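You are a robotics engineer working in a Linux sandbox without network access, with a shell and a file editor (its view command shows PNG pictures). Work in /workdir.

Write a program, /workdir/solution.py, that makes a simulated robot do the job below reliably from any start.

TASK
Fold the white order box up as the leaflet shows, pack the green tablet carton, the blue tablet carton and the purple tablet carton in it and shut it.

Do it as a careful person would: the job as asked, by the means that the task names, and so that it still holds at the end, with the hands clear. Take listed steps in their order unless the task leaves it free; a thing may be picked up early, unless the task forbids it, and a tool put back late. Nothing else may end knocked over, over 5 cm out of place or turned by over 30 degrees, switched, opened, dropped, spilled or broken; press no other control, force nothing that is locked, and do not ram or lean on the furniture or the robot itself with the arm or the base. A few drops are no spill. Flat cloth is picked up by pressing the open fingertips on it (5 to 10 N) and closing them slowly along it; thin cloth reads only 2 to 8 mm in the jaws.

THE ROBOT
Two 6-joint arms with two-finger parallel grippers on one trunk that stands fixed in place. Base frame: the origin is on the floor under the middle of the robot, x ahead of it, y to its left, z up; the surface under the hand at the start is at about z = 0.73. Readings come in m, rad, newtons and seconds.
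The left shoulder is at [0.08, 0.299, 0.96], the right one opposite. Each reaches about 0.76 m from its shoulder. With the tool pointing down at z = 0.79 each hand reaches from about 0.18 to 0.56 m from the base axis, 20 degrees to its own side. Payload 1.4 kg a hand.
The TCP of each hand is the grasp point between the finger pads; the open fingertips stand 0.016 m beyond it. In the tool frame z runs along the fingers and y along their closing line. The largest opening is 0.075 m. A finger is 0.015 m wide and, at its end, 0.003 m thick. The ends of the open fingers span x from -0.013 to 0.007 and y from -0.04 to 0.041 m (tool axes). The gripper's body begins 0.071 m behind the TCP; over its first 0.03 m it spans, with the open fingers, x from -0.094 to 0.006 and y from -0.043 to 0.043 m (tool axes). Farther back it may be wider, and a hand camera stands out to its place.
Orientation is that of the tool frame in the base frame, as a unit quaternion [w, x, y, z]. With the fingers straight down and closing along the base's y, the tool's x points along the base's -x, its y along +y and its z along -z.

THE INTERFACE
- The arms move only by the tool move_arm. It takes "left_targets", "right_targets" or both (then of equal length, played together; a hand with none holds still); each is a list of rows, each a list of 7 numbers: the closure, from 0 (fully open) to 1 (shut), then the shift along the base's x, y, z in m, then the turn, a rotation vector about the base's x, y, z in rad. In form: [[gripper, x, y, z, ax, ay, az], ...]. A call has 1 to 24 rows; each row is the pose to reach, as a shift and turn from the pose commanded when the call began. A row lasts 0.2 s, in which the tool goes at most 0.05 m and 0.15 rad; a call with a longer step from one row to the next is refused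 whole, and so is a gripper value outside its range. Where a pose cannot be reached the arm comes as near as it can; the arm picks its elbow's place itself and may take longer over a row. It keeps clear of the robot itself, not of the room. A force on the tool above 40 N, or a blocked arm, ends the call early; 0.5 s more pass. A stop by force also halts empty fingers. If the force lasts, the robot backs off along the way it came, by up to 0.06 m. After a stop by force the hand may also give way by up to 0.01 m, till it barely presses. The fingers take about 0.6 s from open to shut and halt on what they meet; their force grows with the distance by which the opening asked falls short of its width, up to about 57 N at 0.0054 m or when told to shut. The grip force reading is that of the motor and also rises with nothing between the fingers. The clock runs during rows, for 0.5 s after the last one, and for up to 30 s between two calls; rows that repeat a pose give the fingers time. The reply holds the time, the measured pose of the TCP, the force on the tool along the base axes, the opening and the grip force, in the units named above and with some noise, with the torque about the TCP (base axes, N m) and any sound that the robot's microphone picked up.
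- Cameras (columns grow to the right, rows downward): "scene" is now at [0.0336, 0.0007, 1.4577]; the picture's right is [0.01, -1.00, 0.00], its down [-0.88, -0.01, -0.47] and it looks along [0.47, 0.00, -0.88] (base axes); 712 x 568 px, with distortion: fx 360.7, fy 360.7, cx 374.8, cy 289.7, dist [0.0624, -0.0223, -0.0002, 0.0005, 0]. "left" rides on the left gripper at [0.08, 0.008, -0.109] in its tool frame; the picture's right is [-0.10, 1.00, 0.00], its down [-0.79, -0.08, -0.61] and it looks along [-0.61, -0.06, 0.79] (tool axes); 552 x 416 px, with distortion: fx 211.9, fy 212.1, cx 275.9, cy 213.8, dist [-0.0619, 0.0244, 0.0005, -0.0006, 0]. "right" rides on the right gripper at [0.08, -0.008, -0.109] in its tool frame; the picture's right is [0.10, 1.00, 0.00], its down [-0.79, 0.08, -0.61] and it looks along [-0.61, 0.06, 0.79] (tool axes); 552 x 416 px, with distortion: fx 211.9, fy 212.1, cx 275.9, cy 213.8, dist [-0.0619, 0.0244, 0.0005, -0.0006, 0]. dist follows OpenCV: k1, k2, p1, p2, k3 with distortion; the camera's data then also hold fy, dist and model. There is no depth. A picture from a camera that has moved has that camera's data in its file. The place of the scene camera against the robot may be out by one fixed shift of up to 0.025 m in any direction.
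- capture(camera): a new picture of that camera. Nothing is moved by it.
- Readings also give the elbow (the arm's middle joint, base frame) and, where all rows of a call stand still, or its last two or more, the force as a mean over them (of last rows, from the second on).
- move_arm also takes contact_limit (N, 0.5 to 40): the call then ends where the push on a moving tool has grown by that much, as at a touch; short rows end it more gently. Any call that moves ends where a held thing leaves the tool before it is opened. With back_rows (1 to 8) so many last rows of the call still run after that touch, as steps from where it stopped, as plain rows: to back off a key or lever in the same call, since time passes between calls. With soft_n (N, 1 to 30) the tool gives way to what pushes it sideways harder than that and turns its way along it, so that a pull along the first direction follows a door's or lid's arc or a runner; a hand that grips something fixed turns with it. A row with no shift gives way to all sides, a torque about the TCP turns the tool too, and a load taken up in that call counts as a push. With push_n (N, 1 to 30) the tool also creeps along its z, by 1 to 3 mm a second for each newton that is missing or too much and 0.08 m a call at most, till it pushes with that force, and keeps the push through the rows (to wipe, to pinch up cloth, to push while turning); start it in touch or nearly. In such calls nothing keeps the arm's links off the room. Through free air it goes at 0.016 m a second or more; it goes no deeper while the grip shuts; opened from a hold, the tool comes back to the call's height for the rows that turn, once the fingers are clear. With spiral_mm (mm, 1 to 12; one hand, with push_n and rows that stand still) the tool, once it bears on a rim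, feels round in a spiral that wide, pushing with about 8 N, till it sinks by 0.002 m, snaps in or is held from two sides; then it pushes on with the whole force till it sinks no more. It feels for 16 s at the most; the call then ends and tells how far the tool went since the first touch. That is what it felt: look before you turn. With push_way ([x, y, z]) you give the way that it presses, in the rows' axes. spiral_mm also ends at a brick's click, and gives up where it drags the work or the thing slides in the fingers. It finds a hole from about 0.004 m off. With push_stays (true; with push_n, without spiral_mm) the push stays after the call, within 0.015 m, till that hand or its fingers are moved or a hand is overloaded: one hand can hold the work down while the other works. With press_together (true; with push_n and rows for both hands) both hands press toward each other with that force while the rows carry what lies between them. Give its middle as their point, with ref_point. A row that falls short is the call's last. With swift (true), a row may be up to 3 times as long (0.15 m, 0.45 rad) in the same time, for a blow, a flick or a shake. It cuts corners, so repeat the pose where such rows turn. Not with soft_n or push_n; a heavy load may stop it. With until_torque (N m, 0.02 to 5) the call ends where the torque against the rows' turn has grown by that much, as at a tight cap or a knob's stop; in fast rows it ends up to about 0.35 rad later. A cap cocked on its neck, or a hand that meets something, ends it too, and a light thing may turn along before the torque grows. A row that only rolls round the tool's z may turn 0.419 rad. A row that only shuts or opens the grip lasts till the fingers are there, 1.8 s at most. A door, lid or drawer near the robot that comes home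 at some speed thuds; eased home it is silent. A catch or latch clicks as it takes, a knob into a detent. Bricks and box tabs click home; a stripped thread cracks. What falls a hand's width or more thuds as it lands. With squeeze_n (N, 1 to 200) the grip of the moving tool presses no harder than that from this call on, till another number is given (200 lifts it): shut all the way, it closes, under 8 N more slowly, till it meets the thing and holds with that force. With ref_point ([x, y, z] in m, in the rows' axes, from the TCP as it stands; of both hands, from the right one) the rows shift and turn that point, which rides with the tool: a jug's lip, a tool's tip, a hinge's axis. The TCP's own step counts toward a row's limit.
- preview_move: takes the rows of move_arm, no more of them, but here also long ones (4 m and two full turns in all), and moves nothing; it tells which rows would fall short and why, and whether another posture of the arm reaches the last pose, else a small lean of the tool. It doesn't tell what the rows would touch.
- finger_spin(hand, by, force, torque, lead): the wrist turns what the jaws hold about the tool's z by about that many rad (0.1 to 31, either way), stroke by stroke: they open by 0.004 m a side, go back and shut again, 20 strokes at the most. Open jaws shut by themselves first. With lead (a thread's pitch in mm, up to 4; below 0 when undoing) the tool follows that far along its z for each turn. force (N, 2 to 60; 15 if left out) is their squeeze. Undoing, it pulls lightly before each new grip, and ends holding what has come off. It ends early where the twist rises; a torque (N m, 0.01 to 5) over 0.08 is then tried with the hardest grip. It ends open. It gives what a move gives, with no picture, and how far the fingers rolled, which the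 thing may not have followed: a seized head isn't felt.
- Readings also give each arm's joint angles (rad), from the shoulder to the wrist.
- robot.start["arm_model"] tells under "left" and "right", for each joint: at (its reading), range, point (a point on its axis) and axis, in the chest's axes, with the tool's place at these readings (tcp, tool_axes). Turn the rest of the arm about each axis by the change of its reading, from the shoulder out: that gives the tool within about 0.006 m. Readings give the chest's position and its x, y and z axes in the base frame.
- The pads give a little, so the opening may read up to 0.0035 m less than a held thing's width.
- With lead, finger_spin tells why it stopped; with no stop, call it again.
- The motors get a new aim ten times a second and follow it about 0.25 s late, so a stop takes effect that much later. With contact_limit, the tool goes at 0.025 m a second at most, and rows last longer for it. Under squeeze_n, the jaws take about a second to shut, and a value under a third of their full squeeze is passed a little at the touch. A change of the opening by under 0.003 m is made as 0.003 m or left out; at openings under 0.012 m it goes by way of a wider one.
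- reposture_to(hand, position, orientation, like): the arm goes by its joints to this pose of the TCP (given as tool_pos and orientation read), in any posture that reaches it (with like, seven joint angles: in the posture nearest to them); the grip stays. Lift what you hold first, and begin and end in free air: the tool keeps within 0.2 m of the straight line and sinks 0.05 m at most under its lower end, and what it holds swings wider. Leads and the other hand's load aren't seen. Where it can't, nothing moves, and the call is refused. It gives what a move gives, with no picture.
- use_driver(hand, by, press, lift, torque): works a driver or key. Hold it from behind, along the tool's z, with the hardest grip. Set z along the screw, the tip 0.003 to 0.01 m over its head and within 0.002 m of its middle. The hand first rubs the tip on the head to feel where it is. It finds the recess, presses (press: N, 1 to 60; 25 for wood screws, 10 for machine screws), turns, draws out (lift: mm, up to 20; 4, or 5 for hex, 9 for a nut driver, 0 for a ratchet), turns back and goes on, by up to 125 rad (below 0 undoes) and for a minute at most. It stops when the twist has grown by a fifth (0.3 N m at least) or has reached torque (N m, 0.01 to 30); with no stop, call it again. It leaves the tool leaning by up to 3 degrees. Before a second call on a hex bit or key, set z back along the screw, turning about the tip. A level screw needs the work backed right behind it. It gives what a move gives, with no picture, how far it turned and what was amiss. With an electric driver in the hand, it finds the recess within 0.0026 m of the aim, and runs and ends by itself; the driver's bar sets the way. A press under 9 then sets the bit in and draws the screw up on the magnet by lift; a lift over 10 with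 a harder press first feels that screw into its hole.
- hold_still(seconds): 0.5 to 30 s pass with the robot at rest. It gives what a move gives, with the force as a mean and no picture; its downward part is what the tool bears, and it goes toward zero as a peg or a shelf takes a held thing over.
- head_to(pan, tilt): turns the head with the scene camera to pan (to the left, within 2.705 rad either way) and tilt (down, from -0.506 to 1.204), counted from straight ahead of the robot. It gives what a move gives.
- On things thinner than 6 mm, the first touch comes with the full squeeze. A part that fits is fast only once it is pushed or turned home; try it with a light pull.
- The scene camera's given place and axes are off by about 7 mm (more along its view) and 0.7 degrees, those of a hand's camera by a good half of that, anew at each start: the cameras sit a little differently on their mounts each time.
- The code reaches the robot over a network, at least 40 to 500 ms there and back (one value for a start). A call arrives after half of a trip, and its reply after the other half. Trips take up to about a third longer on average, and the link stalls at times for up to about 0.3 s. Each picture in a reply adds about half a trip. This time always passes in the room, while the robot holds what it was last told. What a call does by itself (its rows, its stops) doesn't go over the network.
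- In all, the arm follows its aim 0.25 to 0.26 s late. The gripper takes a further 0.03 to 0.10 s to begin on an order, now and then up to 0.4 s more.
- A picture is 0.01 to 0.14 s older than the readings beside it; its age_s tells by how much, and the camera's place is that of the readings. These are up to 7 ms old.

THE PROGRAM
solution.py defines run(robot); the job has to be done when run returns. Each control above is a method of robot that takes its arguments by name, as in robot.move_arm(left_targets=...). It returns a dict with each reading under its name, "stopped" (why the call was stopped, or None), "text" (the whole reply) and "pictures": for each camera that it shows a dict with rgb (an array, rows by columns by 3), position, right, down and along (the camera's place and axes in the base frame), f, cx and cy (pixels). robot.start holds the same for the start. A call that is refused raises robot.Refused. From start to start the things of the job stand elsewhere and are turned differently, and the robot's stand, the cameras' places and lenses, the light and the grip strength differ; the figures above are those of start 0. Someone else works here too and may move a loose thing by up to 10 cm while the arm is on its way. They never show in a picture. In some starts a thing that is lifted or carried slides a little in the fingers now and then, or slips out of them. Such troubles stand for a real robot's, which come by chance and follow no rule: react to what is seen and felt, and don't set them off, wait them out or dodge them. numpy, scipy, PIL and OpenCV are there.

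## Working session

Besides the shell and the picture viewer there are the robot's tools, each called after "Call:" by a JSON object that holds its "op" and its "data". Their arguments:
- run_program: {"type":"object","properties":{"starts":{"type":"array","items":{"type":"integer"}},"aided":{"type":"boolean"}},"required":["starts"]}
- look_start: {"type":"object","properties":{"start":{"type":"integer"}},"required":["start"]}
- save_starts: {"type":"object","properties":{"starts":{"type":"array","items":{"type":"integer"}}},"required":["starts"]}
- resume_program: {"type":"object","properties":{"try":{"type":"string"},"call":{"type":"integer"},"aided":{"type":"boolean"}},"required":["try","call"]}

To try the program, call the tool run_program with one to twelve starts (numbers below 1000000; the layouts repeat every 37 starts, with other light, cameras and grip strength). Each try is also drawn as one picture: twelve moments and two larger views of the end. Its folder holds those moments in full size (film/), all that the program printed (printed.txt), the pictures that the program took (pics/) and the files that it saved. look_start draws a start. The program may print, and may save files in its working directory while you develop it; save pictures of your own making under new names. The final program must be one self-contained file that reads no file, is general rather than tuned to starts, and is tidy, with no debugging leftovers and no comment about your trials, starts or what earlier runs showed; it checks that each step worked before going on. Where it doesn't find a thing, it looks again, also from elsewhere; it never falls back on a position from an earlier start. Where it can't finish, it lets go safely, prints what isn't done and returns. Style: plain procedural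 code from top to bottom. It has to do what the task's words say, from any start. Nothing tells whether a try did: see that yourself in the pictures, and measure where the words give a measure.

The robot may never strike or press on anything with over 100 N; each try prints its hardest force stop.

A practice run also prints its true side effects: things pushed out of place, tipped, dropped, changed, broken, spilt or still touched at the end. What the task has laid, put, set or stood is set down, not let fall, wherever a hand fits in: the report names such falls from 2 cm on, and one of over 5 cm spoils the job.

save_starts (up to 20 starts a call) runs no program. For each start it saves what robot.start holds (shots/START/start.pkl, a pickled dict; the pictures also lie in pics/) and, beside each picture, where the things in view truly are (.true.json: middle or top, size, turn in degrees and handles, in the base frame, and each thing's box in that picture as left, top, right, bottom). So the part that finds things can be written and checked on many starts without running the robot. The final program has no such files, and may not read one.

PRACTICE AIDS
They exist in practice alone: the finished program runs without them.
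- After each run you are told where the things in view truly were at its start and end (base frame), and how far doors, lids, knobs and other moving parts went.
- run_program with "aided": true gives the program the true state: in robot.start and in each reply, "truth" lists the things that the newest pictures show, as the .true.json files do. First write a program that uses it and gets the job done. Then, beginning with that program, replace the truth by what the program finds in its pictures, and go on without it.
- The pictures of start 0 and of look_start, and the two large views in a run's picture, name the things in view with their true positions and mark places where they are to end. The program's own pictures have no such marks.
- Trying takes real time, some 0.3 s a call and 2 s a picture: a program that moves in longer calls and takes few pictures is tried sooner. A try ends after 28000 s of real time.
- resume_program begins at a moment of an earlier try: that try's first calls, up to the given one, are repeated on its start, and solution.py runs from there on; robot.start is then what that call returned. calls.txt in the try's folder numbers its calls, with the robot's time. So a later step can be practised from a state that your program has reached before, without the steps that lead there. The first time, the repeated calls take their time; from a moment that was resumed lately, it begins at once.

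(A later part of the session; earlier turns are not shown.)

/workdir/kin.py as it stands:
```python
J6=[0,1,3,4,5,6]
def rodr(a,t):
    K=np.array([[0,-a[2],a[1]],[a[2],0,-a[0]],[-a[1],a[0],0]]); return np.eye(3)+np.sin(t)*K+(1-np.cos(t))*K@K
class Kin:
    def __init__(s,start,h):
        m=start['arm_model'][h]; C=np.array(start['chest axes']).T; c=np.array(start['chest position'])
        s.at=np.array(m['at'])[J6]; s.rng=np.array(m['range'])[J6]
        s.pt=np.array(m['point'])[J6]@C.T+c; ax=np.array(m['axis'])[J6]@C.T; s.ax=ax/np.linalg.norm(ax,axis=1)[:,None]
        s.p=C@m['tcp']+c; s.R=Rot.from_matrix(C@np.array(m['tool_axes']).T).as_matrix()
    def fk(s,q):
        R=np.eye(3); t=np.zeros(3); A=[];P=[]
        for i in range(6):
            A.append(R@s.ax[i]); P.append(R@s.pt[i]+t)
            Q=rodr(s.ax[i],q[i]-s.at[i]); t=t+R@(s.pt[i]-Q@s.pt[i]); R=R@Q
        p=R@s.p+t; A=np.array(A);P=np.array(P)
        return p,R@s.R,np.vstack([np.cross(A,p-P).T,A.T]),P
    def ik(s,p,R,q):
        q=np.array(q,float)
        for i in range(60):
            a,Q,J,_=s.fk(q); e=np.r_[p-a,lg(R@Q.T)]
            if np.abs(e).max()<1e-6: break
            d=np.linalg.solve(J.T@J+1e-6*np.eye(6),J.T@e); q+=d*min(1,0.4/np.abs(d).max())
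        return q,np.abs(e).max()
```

```bash
cd /workdir && cat lib1.py && cat ops2.py && cat e6.py && cat mk.py
```

```text
import numpy as np, cv2, pickle, time
from scipy.spatial.transform import Rotation as Rot
np.set_printoptions(precision=4,suppress=True,linewidth=200)
LOG=[]; OUT=open('log.txt','w')
def log(*a): print(*a,file=OUT,flush=True)
class S: pass
SNAP=('cmd','aim','g','q','s','x','P','F','off','o','truth','model')
RESUME=None
#RES
HANDS=('left','right')
def pose(h,r=None):
    r=r or S.r;q=r[h+'_orientation']; return np.array(r[h+'_tool_pos']),Rot.from_quat([q[1],q[2],q[3],q[0]]).as_matrix()
def rv(v): return Rot.from_rotvec(v).as_matrix()
def lg(R): return Rot.from_matrix(R).as_rotvec()
DOWN=np.diag([-1.,1,-1])
KP=np.array([80,80,80,10,10,10.])
#KIN
def qmeas(h): return S.K[h].ik(*pose(h),np.array(S.r[h+'_joint angles'])[J6])[0]
def init(robot):
    S.robot=robot; S.r=robot.start; S.truth={}
    old=pickle.loads(RESUME) if RESUME else {}
    S.model=old.get('model') or {k:S.r[k] for k in('arm_model','chest axes','chest position')}
    S.K={h:Kin(S.model,h) for h in HANDS}
    S.cmd={h:pose(h) for h in HANDS}; S.aim=dict(S.cmd); S.g={h:float(np.clip(1-S.r[h+'_grip_width']/0.075,0,1)) for h in HANDS}
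    S.F={h:np.zeros(3) for h in HANDS}; S.off={h:TIP for h in HANDS}; S.o=dict(S.off)
    S.q={h:qmeas(h) for h in HANDS}; S.s={h:np.zeros(6) for h in HANDS}
    S.x={h:np.array([[0,d] for d in(.005,.02,.016,.018,.007,.014)]) for h in HANDS}
    S.P={h:np.array([np.diag([.004**2,.005**2])]*6) for h in HANDS}
    for k,v in old.items(): setattr(S,k,v)
    note(S.r,'start')
def note(r,what,**k):
    if 'left_tool_pos' in r: S.r=r
    for t in r.get('truth',[]) or []: S.truth[t['name'].replace('white order box','').strip() or 'box']=t
    LOG.append(dict(snap=pickle.dumps({k:getattr(S,k) for k in SNAP}),what=what,cmd=dict(S.cmd),aim=dict(S.aim),**k,**{k:v for k,v in r.items() if k not in('pictures',)}))
def save(): pickle.dump(LOG,open('log.pkl','wb'))
def path(left=None,right=None,step=0.03,astep=0.10,free=False,fresh=False,**kw):
    P={h:w for h,w in(('left',left),('right',right)) if w}
    rows={h:[] for h in P}; cur={h:(*S.aim[h],S.g[h],S.F[h],S.o[h]) for h in P}
    for i in range(len(next(iter(P.values())))):
        nx={h:tuple(cur[h][j] if j>=len(P[h][i]) or P[h][i][j] is None else P[h][i][j] for j in range(4))+(S.off[h],) for h in P}
        n=max(int(max(np.linalg.norm(nx[h][0]-cur[h][0])/step,np.linalg.norm(lg(nx[h][1]@cur[h][1].T))/astep,np.linalg.norm(nx[h][3]-cur[h][3])/4,np.linalg.norm(np.cross(nx[h][4]-cur[h][4],nx[h][1].T@nx[h][3]))/0.4)-1e-9)+1 for h in P)
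        for h in P:
            w=lg(nx[h][1]@cur[h][1].T)
            for k in range(1,n+1): rows[h].append((cur[h][0]+(nx[h][0]-cur[h][0])*k/n,rv(w*k/n)@cur[h][1],nx[h][2],cur[h][3]+(nx[h][3]-cur[h][3])*k/n,cur[h][4]+(nx[h][4]-cur[h][4])*k/n))
        cur=nx
    N=len(next(iter(rows.values())))
    for a in range(0,N,24):
        args={};last={};q0={h:qmeas(h) for h in P}
        for h in P:
            K=S.K[h];out=[]
            if fresh and a==0: S.q[h]=q0[h]
            for p,R,g,F,o in rows[h][a:a+24]:
                q,err=K.ik(p,R,S.q[h])
                if err>1e-4 or (q<K.rng[:,0]).any() or (q>K.rng[:,1]).any(): log('UNREACH',h,p,q.round(2),err); raise RuntimeError('unreachable')
                S.s[h]=np.clip(S.s[h]+(q-S.q[h])/0.001,-1,1); S.q[h]=q
                S.F[h]=F; S.o[h]=o; qc=q+S.x[h][:,0]+S.x[h][:,1]*S.s[h]+K.fk(q)[2].T@np.r_[F,np.cross(R@o,F)]/KP; pc,Rc,_,_=K.fk(qc)
                out.append([float(g),*map(float,pc-S.cmd[h][0]),*map(float,lg(Rc@S.cmd[h][1].T))]); last[h]=(pc,Rc,qc,p,R,g)
            args[h+'_targets']=out
        r=S.robot.move_arm(**args,**kw); S.r=r
        for h in P:
            pc,Rc,qc,p,R,g=last[h]; S.g[h]=g; q=qmeas(h)
            if r['stopped'] or h+' hand out of reach' in r['text']: S.cmd[h]=pose(h); S.aim[h]=pose(h); S.q[h]=q; S.F[h]=np.zeros(3); S.P[h][:,0,0]+=.015**2; continue
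            S.cmd[h]=(pc,Rc); S.aim[h]=(p,R)
            if free:
                for j in range(6):
                    S.P[h][j]+=np.diag([.0015**2,.001**2])
                    if abs(S.s[h][j])>.99 and ((q[j]-q0[h][j])*S.s[h][j]>0.002 or (S.q[h][j]-q[j])*S.s[h][j]>0):
                        H=np.array([1,S.s[h][j]]); Pj=S.P[h][j]; k=Pj@H/(H@Pj@H+.002**2)
                        S.x[h][j]+=k*(qc[j]-q[j]-H@S.x[h][j]); S.P[h][j]=Pj-np.outer(k,H@Pj)
        if r['stopped']:
            for h in HANDS: S.cmd[h]=pose(h); S.aim[h]=pose(h); S.q[h]=qmeas(h); S.F[h]=np.zeros(3)
        note(r,('move',kw),args=args,free=free)
        extra=[l for l in r['text'].split('\n') if not l.startswith(('stops so far','t:','left_','right_','chest','head','left joints','right joints'))]
        if r['stopped'] or extra: log('   STOP',r['stopped'],extra)
        if r['stopped'] or 'out of reach' in r['text']: break
    return r
def go(h,p=None,R=None,g=None,F=None,**kw): return path(**{h:[(None if p is None else np.array(p,float),R,g,None if F is None else np.array(F,float))]},**kw)
def rel(h,d,**kw): return go(h,S.aim[h][0]+d,**kw)
def settle(h,tol=0.0012,n=3):
    for i in range(n):
        if np.linalg.norm(pose(h)[0]-S.aim[h][0])<tol: break
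        go(h,free=True,fresh=True)
def cap(c='scene'):
    r=S.robot.capture(camera=c); note(r,'cap'); return r['pictures'][c]
def show(h,tag=''):
    p,R=pose(h); log(tag,h[0],'t',S.r['t'],'p',p,'aim-p',((S.aim[h][0]-p)*1000).round(1),'F',S.r[h+'_contact_force'],angles())
AB={'right side':'Rs','left side':'Ls','right front ear':'Rfe','left front ear':'Lfe','right back ear':'Rbe','left back ear':'Lbe','front wall':'fw','wall top':'wt','inner wall':'iw','back wall':'bw','lid':'lid','right lid wing':'Rw','left lid wing':'Lw','lid flap':'fl'}
def angles(): return ' '.join(f"{a}={S.truth[n]['now']:.0f}" for n,a in AB.items() if n in S.truth and abs(S.truth[n]['now'])>0.5)
def state(tag=''):
    b=S.truth['box']; log(tag,'t',S.r['t'],'box',b['centre'],b['yaw'],b.get('tilt'),angles())
def boxframe():
    b=S.truth['box']; a=np.radians(b['yaw']); return np.array([*b['centre'][:2],0.73]),rv([0,0,a])
def B(x,y,z):
    c,R=boxframe(); return c+R@np.array([x,y,z])/1000
def V(x,y,z): return boxframe()[1]@np.array([x,y,z])/1000
def tool(z,x):
    z=np.array(z,float); z/=np.linalg.norm(z); x=np.array(x,float); x-=z*(x@z); x/=np.linalg.norm(x)
    return np.stack([x,np.cross(z,x),z],1)
def TB(z,x): return boxframe()[1]@tool(z,x)
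TIP=np.array([0,0,0.016])
def tcp(p,R,off=TIP): return p-R@off
def sind(a): return np.sin(np.radians(a))
def cosd(a): return np.cos(np.radians(a))
def run(robot):
    init(robot)
    try: main()
    finally: save()
UP=np.array([0,0,1.])
class Pinch:
    # hinge frame: r outward (mm), z up (mm); phi>0: top of tool leans inward
    def __init__(s,h,hinge,out,xdir,lean=0,name='',grow=0):
        s.name=name; s.grow=grow
        s.h=h; s.o=B(*hinge,0); s.e=V(*out,0)*1000; s.x=V(*xdir,0)*1000; s.lean=lean
    def R(s,phi): return tool(sind(phi)*s.e-cosd(phi)*UP,s.x)@rv([0,-np.radians(s.lean+s.grow*max(0,phi-10)),0])
    def u(s,phi): return cosd(phi)*s.e+sind(phi)*UP
    def row(s,r,z,phi,w,f,side=-1,g=None):
        R=s.R(phi); p=s.o+(r*s.e+z*UP-side*w/2*s.u(phi))/1000-0.016*R[:,2]
        return (p,R,1-w/75 if g is None else max(0,min(1,1-g/75)),np.array([0,0,-f]))
    def at(s,y): S.off[s.h]=np.array([0,y/1000*np.sign(s.R(0)[:,1]@s.e),0.016])
    def go(s,*rows,**kw): return path(**{s.h:list(rows)},**kw)
    def read(s,tag=None):
        p,R=pose(s.h); w=S.r[s.h+'_grip_width']*1000; u=R[:,1]*np.sign(R[:,1]@s.e); t=(p+0.016*R[:,2]-s.o)*1000
        a,b=t-u*w/2,t+u*w/2; phi=np.degrees(np.arctan2(u[2],u@s.e)); F=S.r[s.h+'_contact_force']
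        if tag: log(f"{tag} t{S.r['t']:.1f} phi{phi:.1f} w{w:.1f} in({a@s.e:.1f},{a[2]:.1f}) out({b@s.e:.1f},{b[2]:.1f}) G{S.r[s.h+'_grasp_force']:.0f} F({F@s.e:.0f},{F[2]:.0f})",angles(),S.truth['box']['centre'][:2],S.truth['box']['yaw'],S.truth['box']['tilt'])
        return (a@s.e,a[2]),(b@s.e,b[2]),phi,w
    def on(s,th,rho,w,f=0,g=None):
        return s.row(rho*cosd(th),1.5+rho*sind(th),th-90,w,f,0,g)
    def scoop(s,L,th0,th=50,w=30):
        ez=L*sind(th0); er=L*cosd(th0); rc=er-(ez-2)/np.tan(np.radians(th)); depth=(ez-2)/sind(th)
        s.go(s.row(er+10,45,th-90,w,0,1),free=True); s.go(s.row(er+10,4,th-90,w,0,1),free=True); settle(s.h); s.read('low')
        s.go(s.row(rc-3,4,th-90,w,0,1),step=0.006); s.read('under')
        s.go(s.on(th,L-depth,3),step=0.004,squeeze_n=200); s.go(s.on(th,L-depth,3,g=0)); s.read('grip')
        return L-depth
    def inner(s,ph,w,g=None,f=None): return s.row(s.r-3+3*cosd(ph),s.zi+3*sind(ph),ph+s.bias,w,s.f if f is None else f,-1,g)
    def G(s): return S.r[s.h+'_grasp_force']
    def th(s): return round(S.truth[s.name]['now'])
    def pry(s,L,d,f=24,top=28):
        W=min(75,L+d+3); s.at(W/2); s.L=L; s.f=f; o=[]
        s.go(s.row(L+7,55,-7,W,0,1),free=True,squeeze_n=200); s.go(s.row(L+7,8,-7,W,0,1),free=True); settle(s.h)
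        s.go(s.row(L+7,0,-7,W,0,1),s.row(L+7,0,-7,W,5,1),step=0.005); z0=s.read()[1][1]
        s.go(s.row(L+7,z0,-7,W,2,1),s.row(L-7,z0,-7,W,2,1),step=0.004); r,z=s.read()[1]; o.append(f'z0 {z0:.1f} slid {r:.1f},{z:.1f}')
        s.at(0); s.go(s.row(r,z0,-7,W,f,1)); o.append(f'zo {s.read()[1][1]:.1f}')
        for c in np.arange(-5.5,8,1.5):
            s.go(s.row(r,z0,c,W,f,1),s.row(r,z0,c,W,f,1),s.row(r,z0,c,W-4,f,1),s.row(r,z0,c,W-4,f,1)); o.append(f'{c}:{s.G():.0f}')
            if s.G()>7: break
        a,b,phi,w=s.read(); s.r=a[0]; s.zi=a[1]; s.bias=c; s.d=w-L+0.7; s.at(-w/2)
        for ph in(4,10,16,22,top):
            s.go(s.inner(ph,w-1,g=w-10),squeeze_n=10,astep=0.04); w=s.read()[3]; o.append(f'{s.th()}/{s.G():.0f}/{w:.0f}')
        s.go(s.inner(top,75),s.inner(top,75),s.inner(3,75),squeeze_n=200); log('pry',s.name,*o,'rest',s.th(),f'd {s.d:.1f}')
    def place(s,d,w=75):
        s.at(-w/2); s.go(s.row(-d,45,s.bias+2,w,0),free=True); s.go(s.row(-d,10,s.bias+2,w,0),free=True); settle(s.h)
        s.go(s.row(-d,3,s.bias+2,w,0),s.row(-d,3,s.bias+2,w,s.f),step=0.005); a=s.read()[0]; s.r,s.zi,s.d=a[0],a[1],d
    def stroke(s,top):
        o=[]; w=s.L+s.d+4; s.at(-28)
        for ph in np.arange(1,top+1,6):
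            s.go(s.inner(ph,w-3,g=w-11),squeeze_n=7,astep=0.05); a,b,phi,w=s.read(); o.append(f'{phi:.0f}:{s.th()}/{s.G():.0f}/{w:.0f}/{a[0]:.0f}')
        s.go(s.inner(ph,75),s.inner(ph,75),s.inner(1,75),squeeze_n=200); log('stroke',*o,'rest',s.th())
    def over(s,top):
        o=[]; w=s.L+s.d-2; s.at(-28)
        for ph in [1,7,13,19,26]+[top]*6:
            s.go(s.inner(ph,w-6,g=w-9),squeeze_n=8 if w>30 else 16,astep=0.05); a,b,phi,w2=s.read(); o.append(f'{phi:.0f}:{s.th()}/{s.G():.0f}/{w2:.0f}/{a[0]:.0f}'); s.at(-w2/2)
            if ph==top and w-w2<2 or w2<5: break
            w=w2
        cap(s.h); s.go(*[s.inner(top,w) for w in(15,25,35,45,55,55)],squeeze_n=200); log('over',*o,'rest',s.th())
    def leave(s):
        a,b,phi,w=s.read(); s.r=a[0]+3-3*cosd(phi); ph=phi-s.bias
        s.go(s.inner(ph,w),s.inner(ph,w,f=0)); rel(s.h,[0,0,0.07])
PARK={'left':[0.33,0.3,0.92],'right':[0.33,-0.3,0.92]}
def park(h): go(h,PARK[h],DOWN,free=True); cap(); state('park')

def fold(h,hinge,out,xdir,name,L,d,top,grow=0.5):
    P=Pinch(h,hinge,out,xdir,0,name,grow); P.pry(L,d+2); P.stroke(25); P.leave()
    P.o=B(*hinge,0); P.e=V(*out,0)*1000; P.x=V(*xdir,0)*1000; P.place(d); P.over(top); P.leave()
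def bp(): b=S.truth['box']; return np.array([*b['centre'][:2],b['yaw']])
def drag(h,at,moves,f,w=75):
    R=DOWN; S.off[h]=TIP; p=tcp(B(*at,3),R)
    go(h,p+[0,0,.06],R,1-w/75,free=True); go(h,p+[0,0,.008],free=True); settle(h); go(h,p,step=0.005); go(h,F=[0,0,-f])
    for dx,dy,da in moves:
        b0=bp(); p0,R0=pose(h); go(h,S.aim[h][0]+[dx,dy,0],rv([0,0,np.radians(da)])@S.aim[h][1],step=0.01,astep=0.06); p1,R1=pose(h)
        log('drag',f,(dx,dy,da),'hand',((p1-p0)*1000).round(),np.degrees(lg(R1@R0.T)[2]).round(),'box',(bp()-b0)*[1000,1000,1],'F',S.r[h+'_contact_force'])
    p=pose(h)[0]; go(h,[p[0],p[1],S.aim[h][0][2]]); go(h,F=[0,0,0]); rel(h,[0,0,.05])
def main():
    path(left=[(np.array(PARK['left']),DOWN,0)],right=[(np.array(PARK['right']),DOWN,0)],free=True); cap(); state()
    for f in(4,10): drag('right',(0,0),[(-.04,0,0),(.04,0,0),(0,-.04,0),(0,.04,0),(0,0,20),(0,0,-20)],f); state()
    drag('right',(82,54),[(0,0,20),(0,0,-20)],6); state()
    for h,sg,d,top in(('right',1,26,30),('left',-1,26,34)):
        fold(h,(sg*86.5,0),(sg,0),(0,-1),h+' side',41,d,top); park(h)
import sys,pickle,py_compile
# mk.py file.py [try time]   -> builds solution.py; with try+time embeds the state and prints the call number
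s=open('lib1.py').read().replace('#KIN',open('kin.py').read())+open(sys.argv[1]).read()
if len(sys.argv)>2:
    import glob
    d=glob.glob('runs/'+sys.argv[2]+'*')[0]; t=float(sys.argv[3])
    L=[r for r in pickle.load(open(d+'/log.pkl','rb')) if abs(r.get('t',-9)-t)<0.051]
    s=s.replace('#RES','RESUME='+repr(L[-1]['snap']))
    print([l for l in open(d+'/calls.txt') if abs(float(l.split()[1])-t)<0.3])
open('solution.py','w').write(s); py_compile.compile('solution.py',doraise=True)
```

```bash
cd /workdir && cat kin.py mock.py reach.py geo.py top.py; ls runs; ls start0/pics pics; cat start0/pics/000_scene.json | head -50
```

```text
J6=[0,1,3,4,5,6]
def rodr(a,t):
    K=np.array([[0,-a[2],a[1]],[a[2],0,-a[0]],[-a[1],a[0],0]]); return np.eye(3)+np.sin(t)*K+(1-np.cos(t))*K@K
class Kin:
    def __init__(s,start,h):
        m=start['arm_model'][h]; C=np.array(start['chest axes']).T; c=np.array(start['chest position'])
        s.at=np.array(m['at'])[J6]; s.rng=np.array(m['range'])[J6]
        s.pt=np.array(m['point'])[J6]@C.T+c; ax=np.array(m['axis'])[J6]@C.T; s.ax=ax/np.linalg.norm(ax,axis=1)[:,None]
        s.p=C@m['tcp']+c; s.R=Rot.from_matrix(C@np.array(m['tool_axes']).T).as_matrix()
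    def fk(s,q):
        R=np.eye(3); t=np.zeros(3); A=[];P=[]
        for i in range(6):
            A.append(R@s.ax[i]); P.append(R@s.pt[i]+t)
            Q=rodr(s.ax[i],q[i]-s.at[i]); t=t+R@(s.pt[i]-Q@s.pt[i]); R=R@Q
        p=R@s.p+t; A=np.array(A);P=np.array(P)
        return p,R@s.R,np.vstack([np.cross(A,p-P).T,A.T]),P
    def ik(s,p,R,q):
        q=np.array(q,float)
        for i in range(60):
            a,Q,J,_=s.fk(q); e=np.r_[p-a,lg(R@Q.T)]
            if np.abs(e).max()<1e-6: break
            d=np.linalg.solve(J.T@J+1e-6*np.eye(6),J.T@e); q+=d*min(1,0.4/np.abs(d).max())
        return q,np.abs(e).max()
# dry run of solution.py on a kinematic stand-in: catches errors, refused rows, unreachable poses
import sys,pickle,json,glob,runpy,os,numpy as np
from scipy.spatial.transform import Rotation as Rot
n=sys.argv[1]; st=pickle.load(open(f'shots/{n}/start.pkl','rb')); tr={}
for f in glob.glob(f'shots/{n}/pics/*.true.json'):
    for t in json.load(open(f))['things']: tr[t['name']]=t
for a in sys.argv[2:]:
    k,v=a.split('='); tr['white order box '+k]=dict(name='white order box '+k,now=float(v))
st['truth']=list(tr.values())
class Robot:
    class Refused(Exception): pass
    start=st; r=dict(st); calls=0
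    def __init__(s):
        s.cmd={h:(np.array(st[h+'_tool_pos']),Rot.from_quat(np.roll(st[h+'_orientation'],-1))) for h in('left','right')}
    def move_arm(s,**k):
        s.r=dict(s.r,stopped=None,text='t:'); s.calls+=1
        for h in('left','right'):
            rows=k.get(h+'_targets')
            if not rows: continue
            A=np.vstack([np.zeros(7),rows]); assert len(rows)<=24 and A[:,0].min()>=0 and A[:,0].max()<=1
            assert np.linalg.norm(np.diff(A[:,1:4],axis=0),axis=1).max()<=.05,'long step'
            assert (Rot.from_rotvec(A[1:,4:])*Rot.from_rotvec(A[:-1,4:]).inv()).magnitude().max()<=.15,'long turn'
            s.cmd[h]=(s.cmd[h][0]+A[-1,1:4],Rot.from_rotvec(A[-1,4:])*s.cmd[h][1]); p,R=G['S'].aim[h]; q=G['S'].q[h]; p,R=G['S'].K[h].fk(q)[:2]
            s.r[h+'_tool_pos']=list(p); s.r[h+'_orientation']=list(np.roll(Rot.from_matrix(R).as_quat(),1)); s.r[h+'_grip_width']=.075*(1-A[-1,0])
            s.r[h+'_joint angles']=list(np.insert(q,2,0)); s.r[h+'_grasp_force']=10; n=len(rows)
        s.r['t']+=n*.2+.7; return s.r
    def capture(s,camera): return dict(pictures=st['pictures'])
    def hold_still(s,seconds): return s.r
    def head_to(s,**k): return s.r
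os.makedirs('/tmp/mock',exist_ok=True); os.chdir('/tmp/mock'); G={}; exec(compile(open('/workdir/solution.py').read(),'solution.py','exec'),G); R=Robot(); G['run'](R); print('mock ok',R.calls,'calls',round(R.r['t']),'s')
import numpy as np,pickle
from scipy.spatial.transform import Rotation as Rot
def lg(R): return Rot.from_matrix(R).as_rotvec()
exec(open('kin.py').read())
st=pickle.load(open('shots/4/start.pkl','rb')); K={h:Kin(st,h) for h in('left','right')}
def tool(z,x):
    z=np.array(z,float); z/=np.linalg.norm(z); x=np.array(x,float); x-=z*(x@z); x/=np.linalg.norm(x); return np.stack([x,np.cross(z,x),z],1)
def ok(h,p,R,m=0.06):
    k=K[h]; sg=1 if h=='left' else -1; az=np.arctan2(p[1]-.3*sg,p[0]-.06); x=-R[:,0]; j6=(np.arctan2(x[1],x[0])-az+np.pi)%(2*np.pi)-np.pi
    for s6 in(1,-1):
        q,e=k.ik(p,R,[-sg*az,.8,1.4,.9,1.57,s6*j6])
        if e<1e-4 and (q>k.rng[:,0]+m).all() and (q<k.rng[:,1]-m).all() and q[2]<2.7: return q
def rng(h,x,y,out,xd):
    e=np.array([*out,0.]); good=[]
    for sgn in(1,-1):
        last=None
        for ph in range(0,75,5):
            a=np.radians(ph*sgn); R=tool(np.sin(a)*e-np.cos(a)*np.array([0,0,1.]),[*xd,0]); p=np.array([x,y,.745])-.016*R[:,2]
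            if ok(h,p,R) is None: break
            last=ph*sgn
        good.append(last)
    return '   --   ' if good[0] is None else f'{good[1]:3d}..{good[0]:2d} '
if __name__=='__main__':
  for name,out,xd in(('out=-y',(0,-1),(-1,0)),('out=+x cam -y',(1,0),(0,-1)),('out=+x cam +y',(1,0),(0,1))):
    print('right arm',name); ys=(.15,.08,0,-.08,-.15,-.22); print('     ',''.join(f'{y:7.2f} ' for y in ys))
    for x in(.22,.28,.34,.40,.46,.52,.58,.62): print(x,' ',''.join(rng('right',x,y,out,xd) for y in ys))
import numpy as np, cv2, json
def loadpic(path):
    c=json.load(open(path.replace('.png','.json')))
    c={k:(np.array(v) if isinstance(v,list) else v) for k,v in c.items()}
    c['rgb']=cv2.imread(path)[:,:,::-1].copy(); return c
def project(c,P):
    P=np.asarray(P,float); d=P-c['position']
    z=d@c['along']; x=(d@c['right'])/z; y=(d@c['down'])/z
    k1,k2,p1,p2,k3=c['dist']; r2=x*x+y*y; s=1+k1*r2+k2*r2*r2+k3*r2**3
    u=x*s+2*p1*x*y+p2*(r2+2*x*x); v=y*s+p1*(r2+2*y*y)+2*p2*x*y
    return np.stack([c['f']*u+c['cx'],c['fy']*v+c['cy']],-1)
def rectify(c,o,ex,ey,w,h,res):
    X,Y=np.meshgrid(np.arange(int(w/res))*res,np.arange(int(h/res))*res)
    P=np.asarray(o)+X[...,None]*np.asarray(ex)+Y[...,None]*np.asarray(ey)
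    uv=project(c,P).astype(np.float32)
    return cv2.remap(c['rgb'],uv[...,0],uv[...,1],cv2.INTER_CUBIC)
from geo import *
import pickle,sys
ims=[]
for i in range(37):
    s=pickle.load(open(f'shots/{i}/start.pkl','rb')); c=s['pictures']['scene']
    im=rectify(c,[0.85,0.55,0.73],[0,-1,0],[-1,0,0],1.1,0.8,0.004).copy()
    d={}
    for cc in ['scene','left','right']:
        for t in json.load(open(f'shots/{i}/pics/000_{cc}.true.json'))['things']: d[t['name']]=t
    px=lambda p:(int((0.55-p[1])/0.004),int((0.85-p[0])/0.004))
    for x in(0.2,0.4,0.6): cv2.line(im,px([x,.55]),px([x,-.55]),(255,255,0),1)
    cv2.line(im,px([0,0]),px([1,0]),(255,255,0),1)
    b=d['white order box'];a=np.radians(b['yaw']);R=np.array([[np.cos(a),-np.sin(a)],[np.sin(a),np.cos(a)]])
    o=np.array([[-85,-145],[85,-145],[127,-100],[127,100],[112,185],[75,233],[-75,233],[-112,185],[-127,100],[-127,-100]])/1000@R.T+b['centre'][:2]
    cv2.polylines(im,[np.array([px(p) for p in o])],True,(255,0,0),1); cv2.circle(im,px(b['centre']),2,(255,0,0),-1)
    for n,col in(('green',(0,255,0)),('blue',(0,0,255)),('purple',(255,0,255))):
        if n+' tablet carton' in d: cv2.circle(im,px(d[n+' tablet carton']['centre']),7,col,1)
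    cv2.putText(im,str(i),(3,18),0,0.6,(255,0,0),2); ims.append(im)
ims+=[ims[0]*0]*5
cv2.imwrite('pics/ov.png',np.vstack([np.hstack(ims[r*7:r*7+7]) for r in range(6)])[:,:,::-1])
003_start7
004_start7
005_start7
006_start7
007_start7
008_start7
009_start7
010_start7
011_start7
012_start7
013_start25
013_start4
013_start6
014_start4
015_start4
016_start4
017_start4
018_start4
019_start31
020_start4
pics:
ov.png

start0/pics:
000_left.json
000_left.png
000_right.json
000_right.png
000_scene.json
000_scene.png
{"position": [0.0336, 0.0007, 1.4577], "right": [0.0087, -1.0, 0.0], "down": [-0.8845, -0.0077, -0.4664], "along": [0.4664, 0.004, -0.8846], "f": 360.7, "cx": 374.8, "cy": 289.7, "fy": 360.7, "dist": [0.0624, -0.0223, -0.0002, 0.0005, 0], "model": "radial", "age_s": 0.129}
```

View /workdir/start0/pics/000_scene.png

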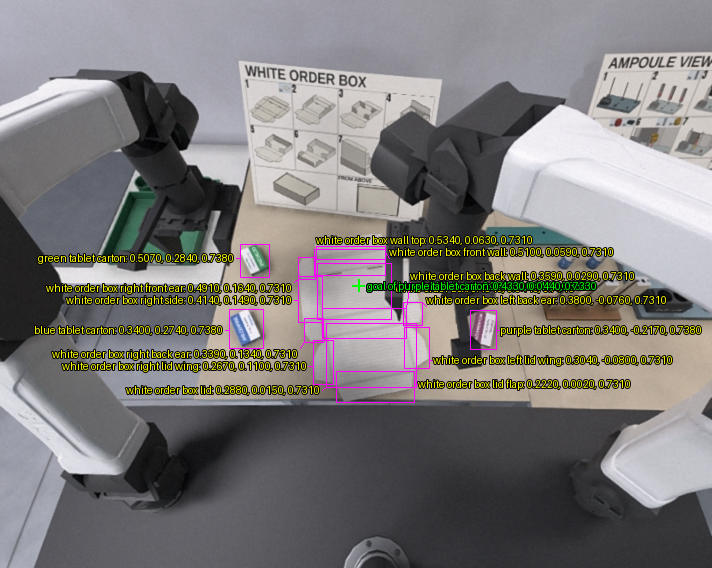

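```bash
cd /workdir && rm -f pics/ov.png && python3 top.py && ls runs/003_start7/pics runs/020_start4 runs/020_start4/pics; cat runs/020_start4/log.txt | cut -c1-300 | tail -30
```

```text
runs/003_start7/pics:
000_left.json
000_left.png
000_right.json
000_right.png
000_scene.json
000_scene.png
003_scene.json
003_scene.png
005_right.json
005_right.png
007_right.json
007_right.png
010_right.json
010_right.png
012_right.json
012_right.png
014_right.json
014_right.png
016_right.json
016_right.png

runs/020_start4:
calls.txt
film
film.png
log.pkl
log.txt
pics
printed.txt
solution.py

runs/020_start4/pics:
000_left.json
000_left.png
000_right.json
000_right.png
000_scene.json
000_scene.png
002_scene.json
002_scene.png
044_right.json
044_right.png
050_scene.json
050_scene.png
086_left.json
086_left.png
092_scene.json
092_scene.png
126_right.json
126_right.png
132_scene.json
132_scene.png
163_left.json
163_left.png
168_scene.json
168_scene.png
 t 2.0 box [0.359, 0.01, 0.731] -93.0 0 
pry right side z0 0.0 slid 47.0,0.4 zo -0.5 -5.5:0 -4.0:0 -2.5:0 -1.0:0 0.5:2 2.0:5 3.5:11 9/9/68 20/10/66 30/8/65 41/7/63 50/7/60 rest 21 d 27.6
over 6:21/14/65/-23 13:31/11/61/-20 19:42/10/58/-19 25:51/8/54/-18 31:60/6/49/-17 38:66/6/43/-12 38:66/6/43/-12 39:66/6/43/-12 39:66/6/43/-12 39:66/6/43/-12 39:66/6/43/-12 39:66/6/43/-12 rest 36
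park t 54.5 box [0.361, 0.028, 0.731] -94.0 0 Rs=35 Lbe=1 fw=1
pry left side z0 -0.4 slid 42.4,0.0 zo -1.3 -5.5:0 -4.0:0 -2.5:2 -1.0:10 5/10/67 15/6/66 25/10/63 36/9/61 44/7/55 rest 18 d 26.6
over 2:18/1/59/-17 10:30/8/56/-16 17:42/8/53/-16 24:52/7/49/-15 31:61/7/43/-11 39:66/6/39/-7 39:66/5/39/-7 39:66/6/39/-7 39:66/6/39/-7 39:66/6/39/-7 39:66/6/39/-7 39:66/5/39/-7 rest 36
park t 99.5 box [0.36, 0.025, 0.731] -93.0 0 Rs=35 Ls=36 Lbe=1 fw=1
pry right lid wing z0 -0.3 slid 25.3,3.0 zo -0.8 -5.5:0 -4.0:0 -2.5:0 -1.0:0 0.5:2 2.0:2 3.5:3 5.0:0 6.5:0 0/0/38 0/0/28 0/0/17 0/0/6 0/11/0 rest 1 d 18.4
over 10:1/0/43/-21 15:1/0/32/-23 21:1/0/21/-25 27:1/0/10/-25 32:1/38/0/-27 rest 1
park t 146.9 box [0.36, 0.024, 0.732] -92.0 0 Rs=35 Ls=36 Lbe=1 fw=1 Rw=1
pry left lid wing z0 0.2 slid 32.1,0.9 zo -3.9 -5.5:0 -4.0:0 -2.5:3 -1.0:4 0.5:4 2.0:1 3.5:1 5.0:0 6.5:0 0/0/39 0/0/29 0/0/18 0/0/7 1/0/0 rest 1 d 18.6
over 11:1/0/60/-22 17:1/0/49/-20 23:1/0/38/-21 29:1/0/26/-22 36:1/0/15/-23 43:1/0/3/-24 rest 1
park t 191.5 box [0.365, 0.024, 0.731] -94.0 0 Rs=35 Ls=36 Lbe=1 fw=1 Rw=1 Lw=1
```

View /workdir/pics/ov.png

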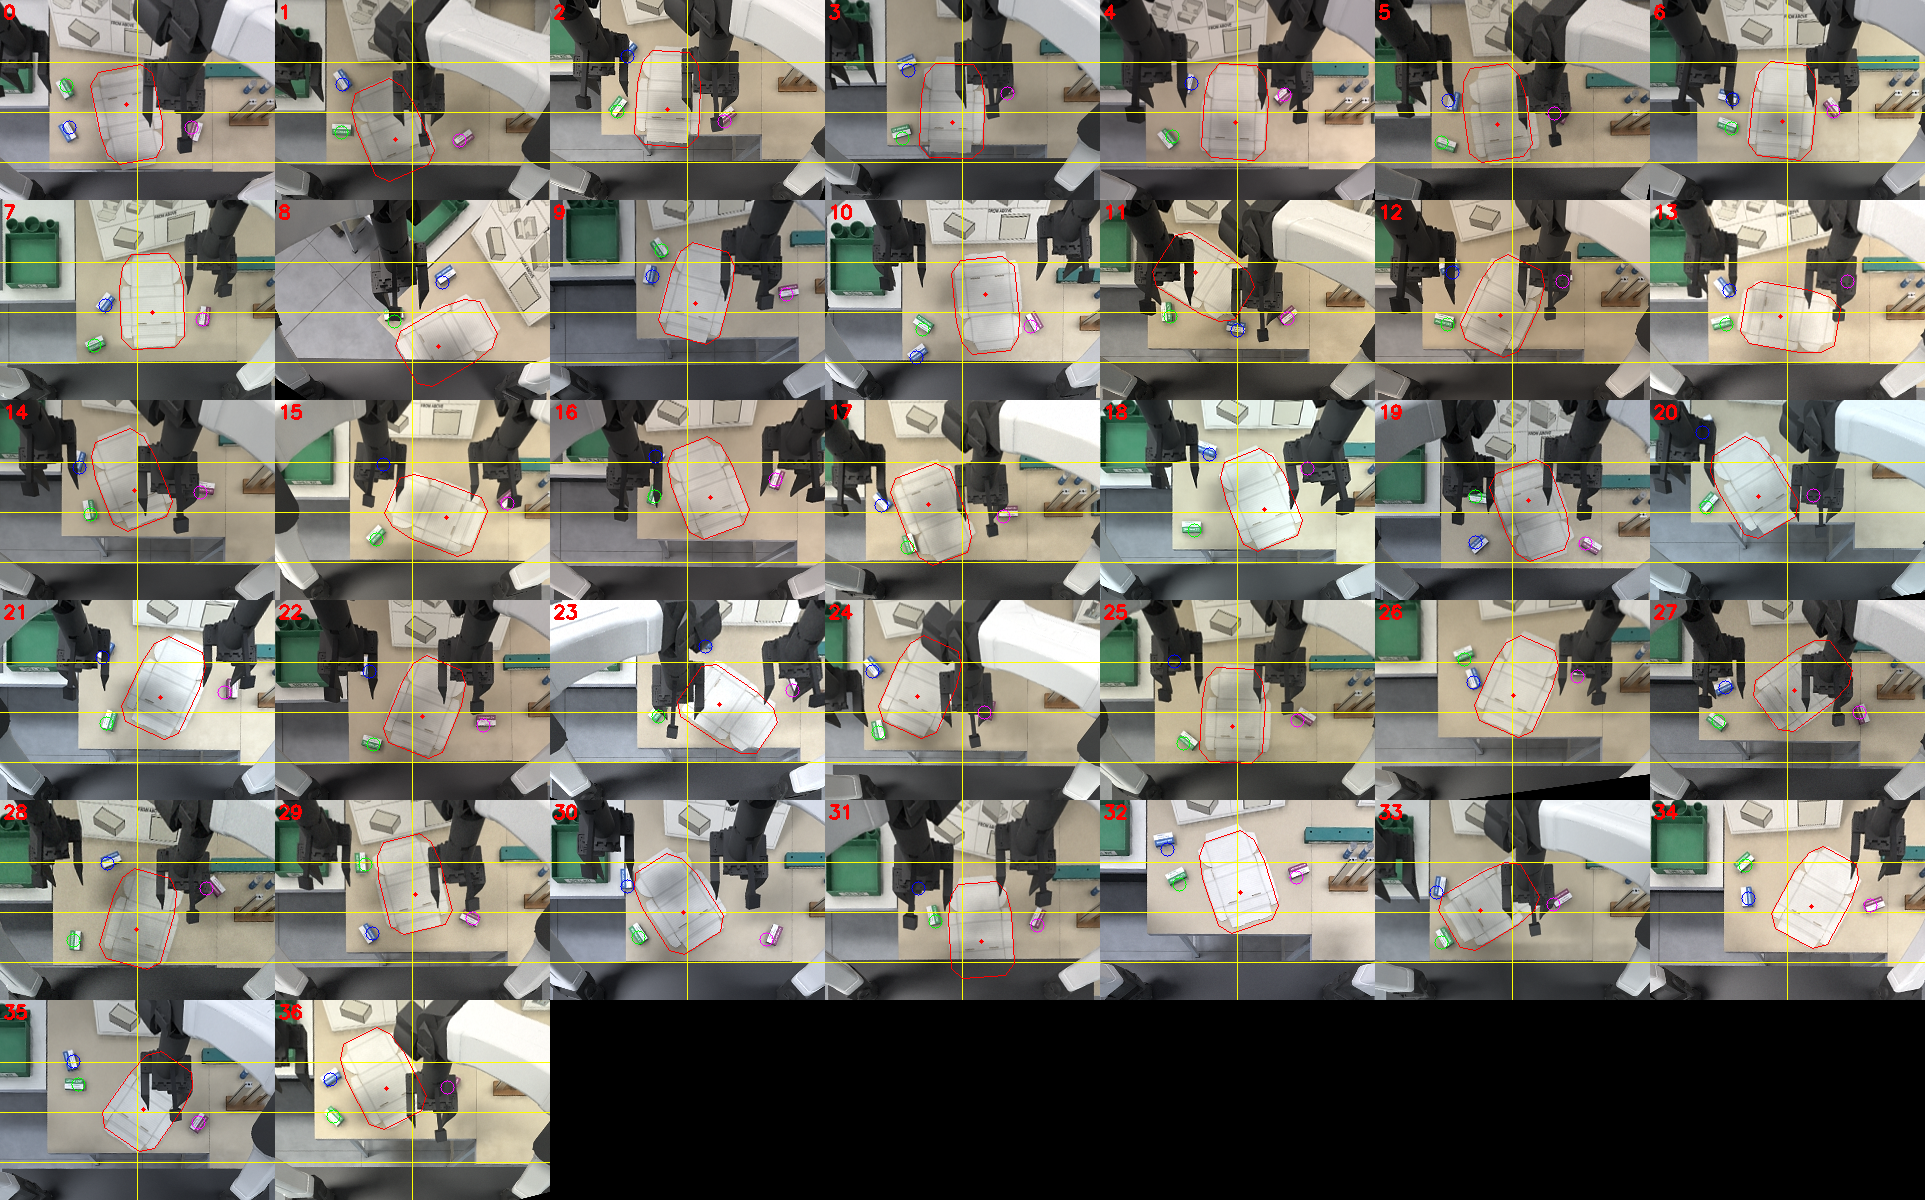

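```bash
cd /workdir && rm -f pics/ov.png && python3 -c "
import cv2,numpy as np
ims=[cv2.imread(f'runs/003_start7/pics/{n}_right.png') for n in('005','007','010','012','014','016')]
cv2.imwrite('pics/ov.png',np.vstack([np.hstack(ims[:3]),np.hstack(ims[3:])]))"
```

```text
(no output)
```

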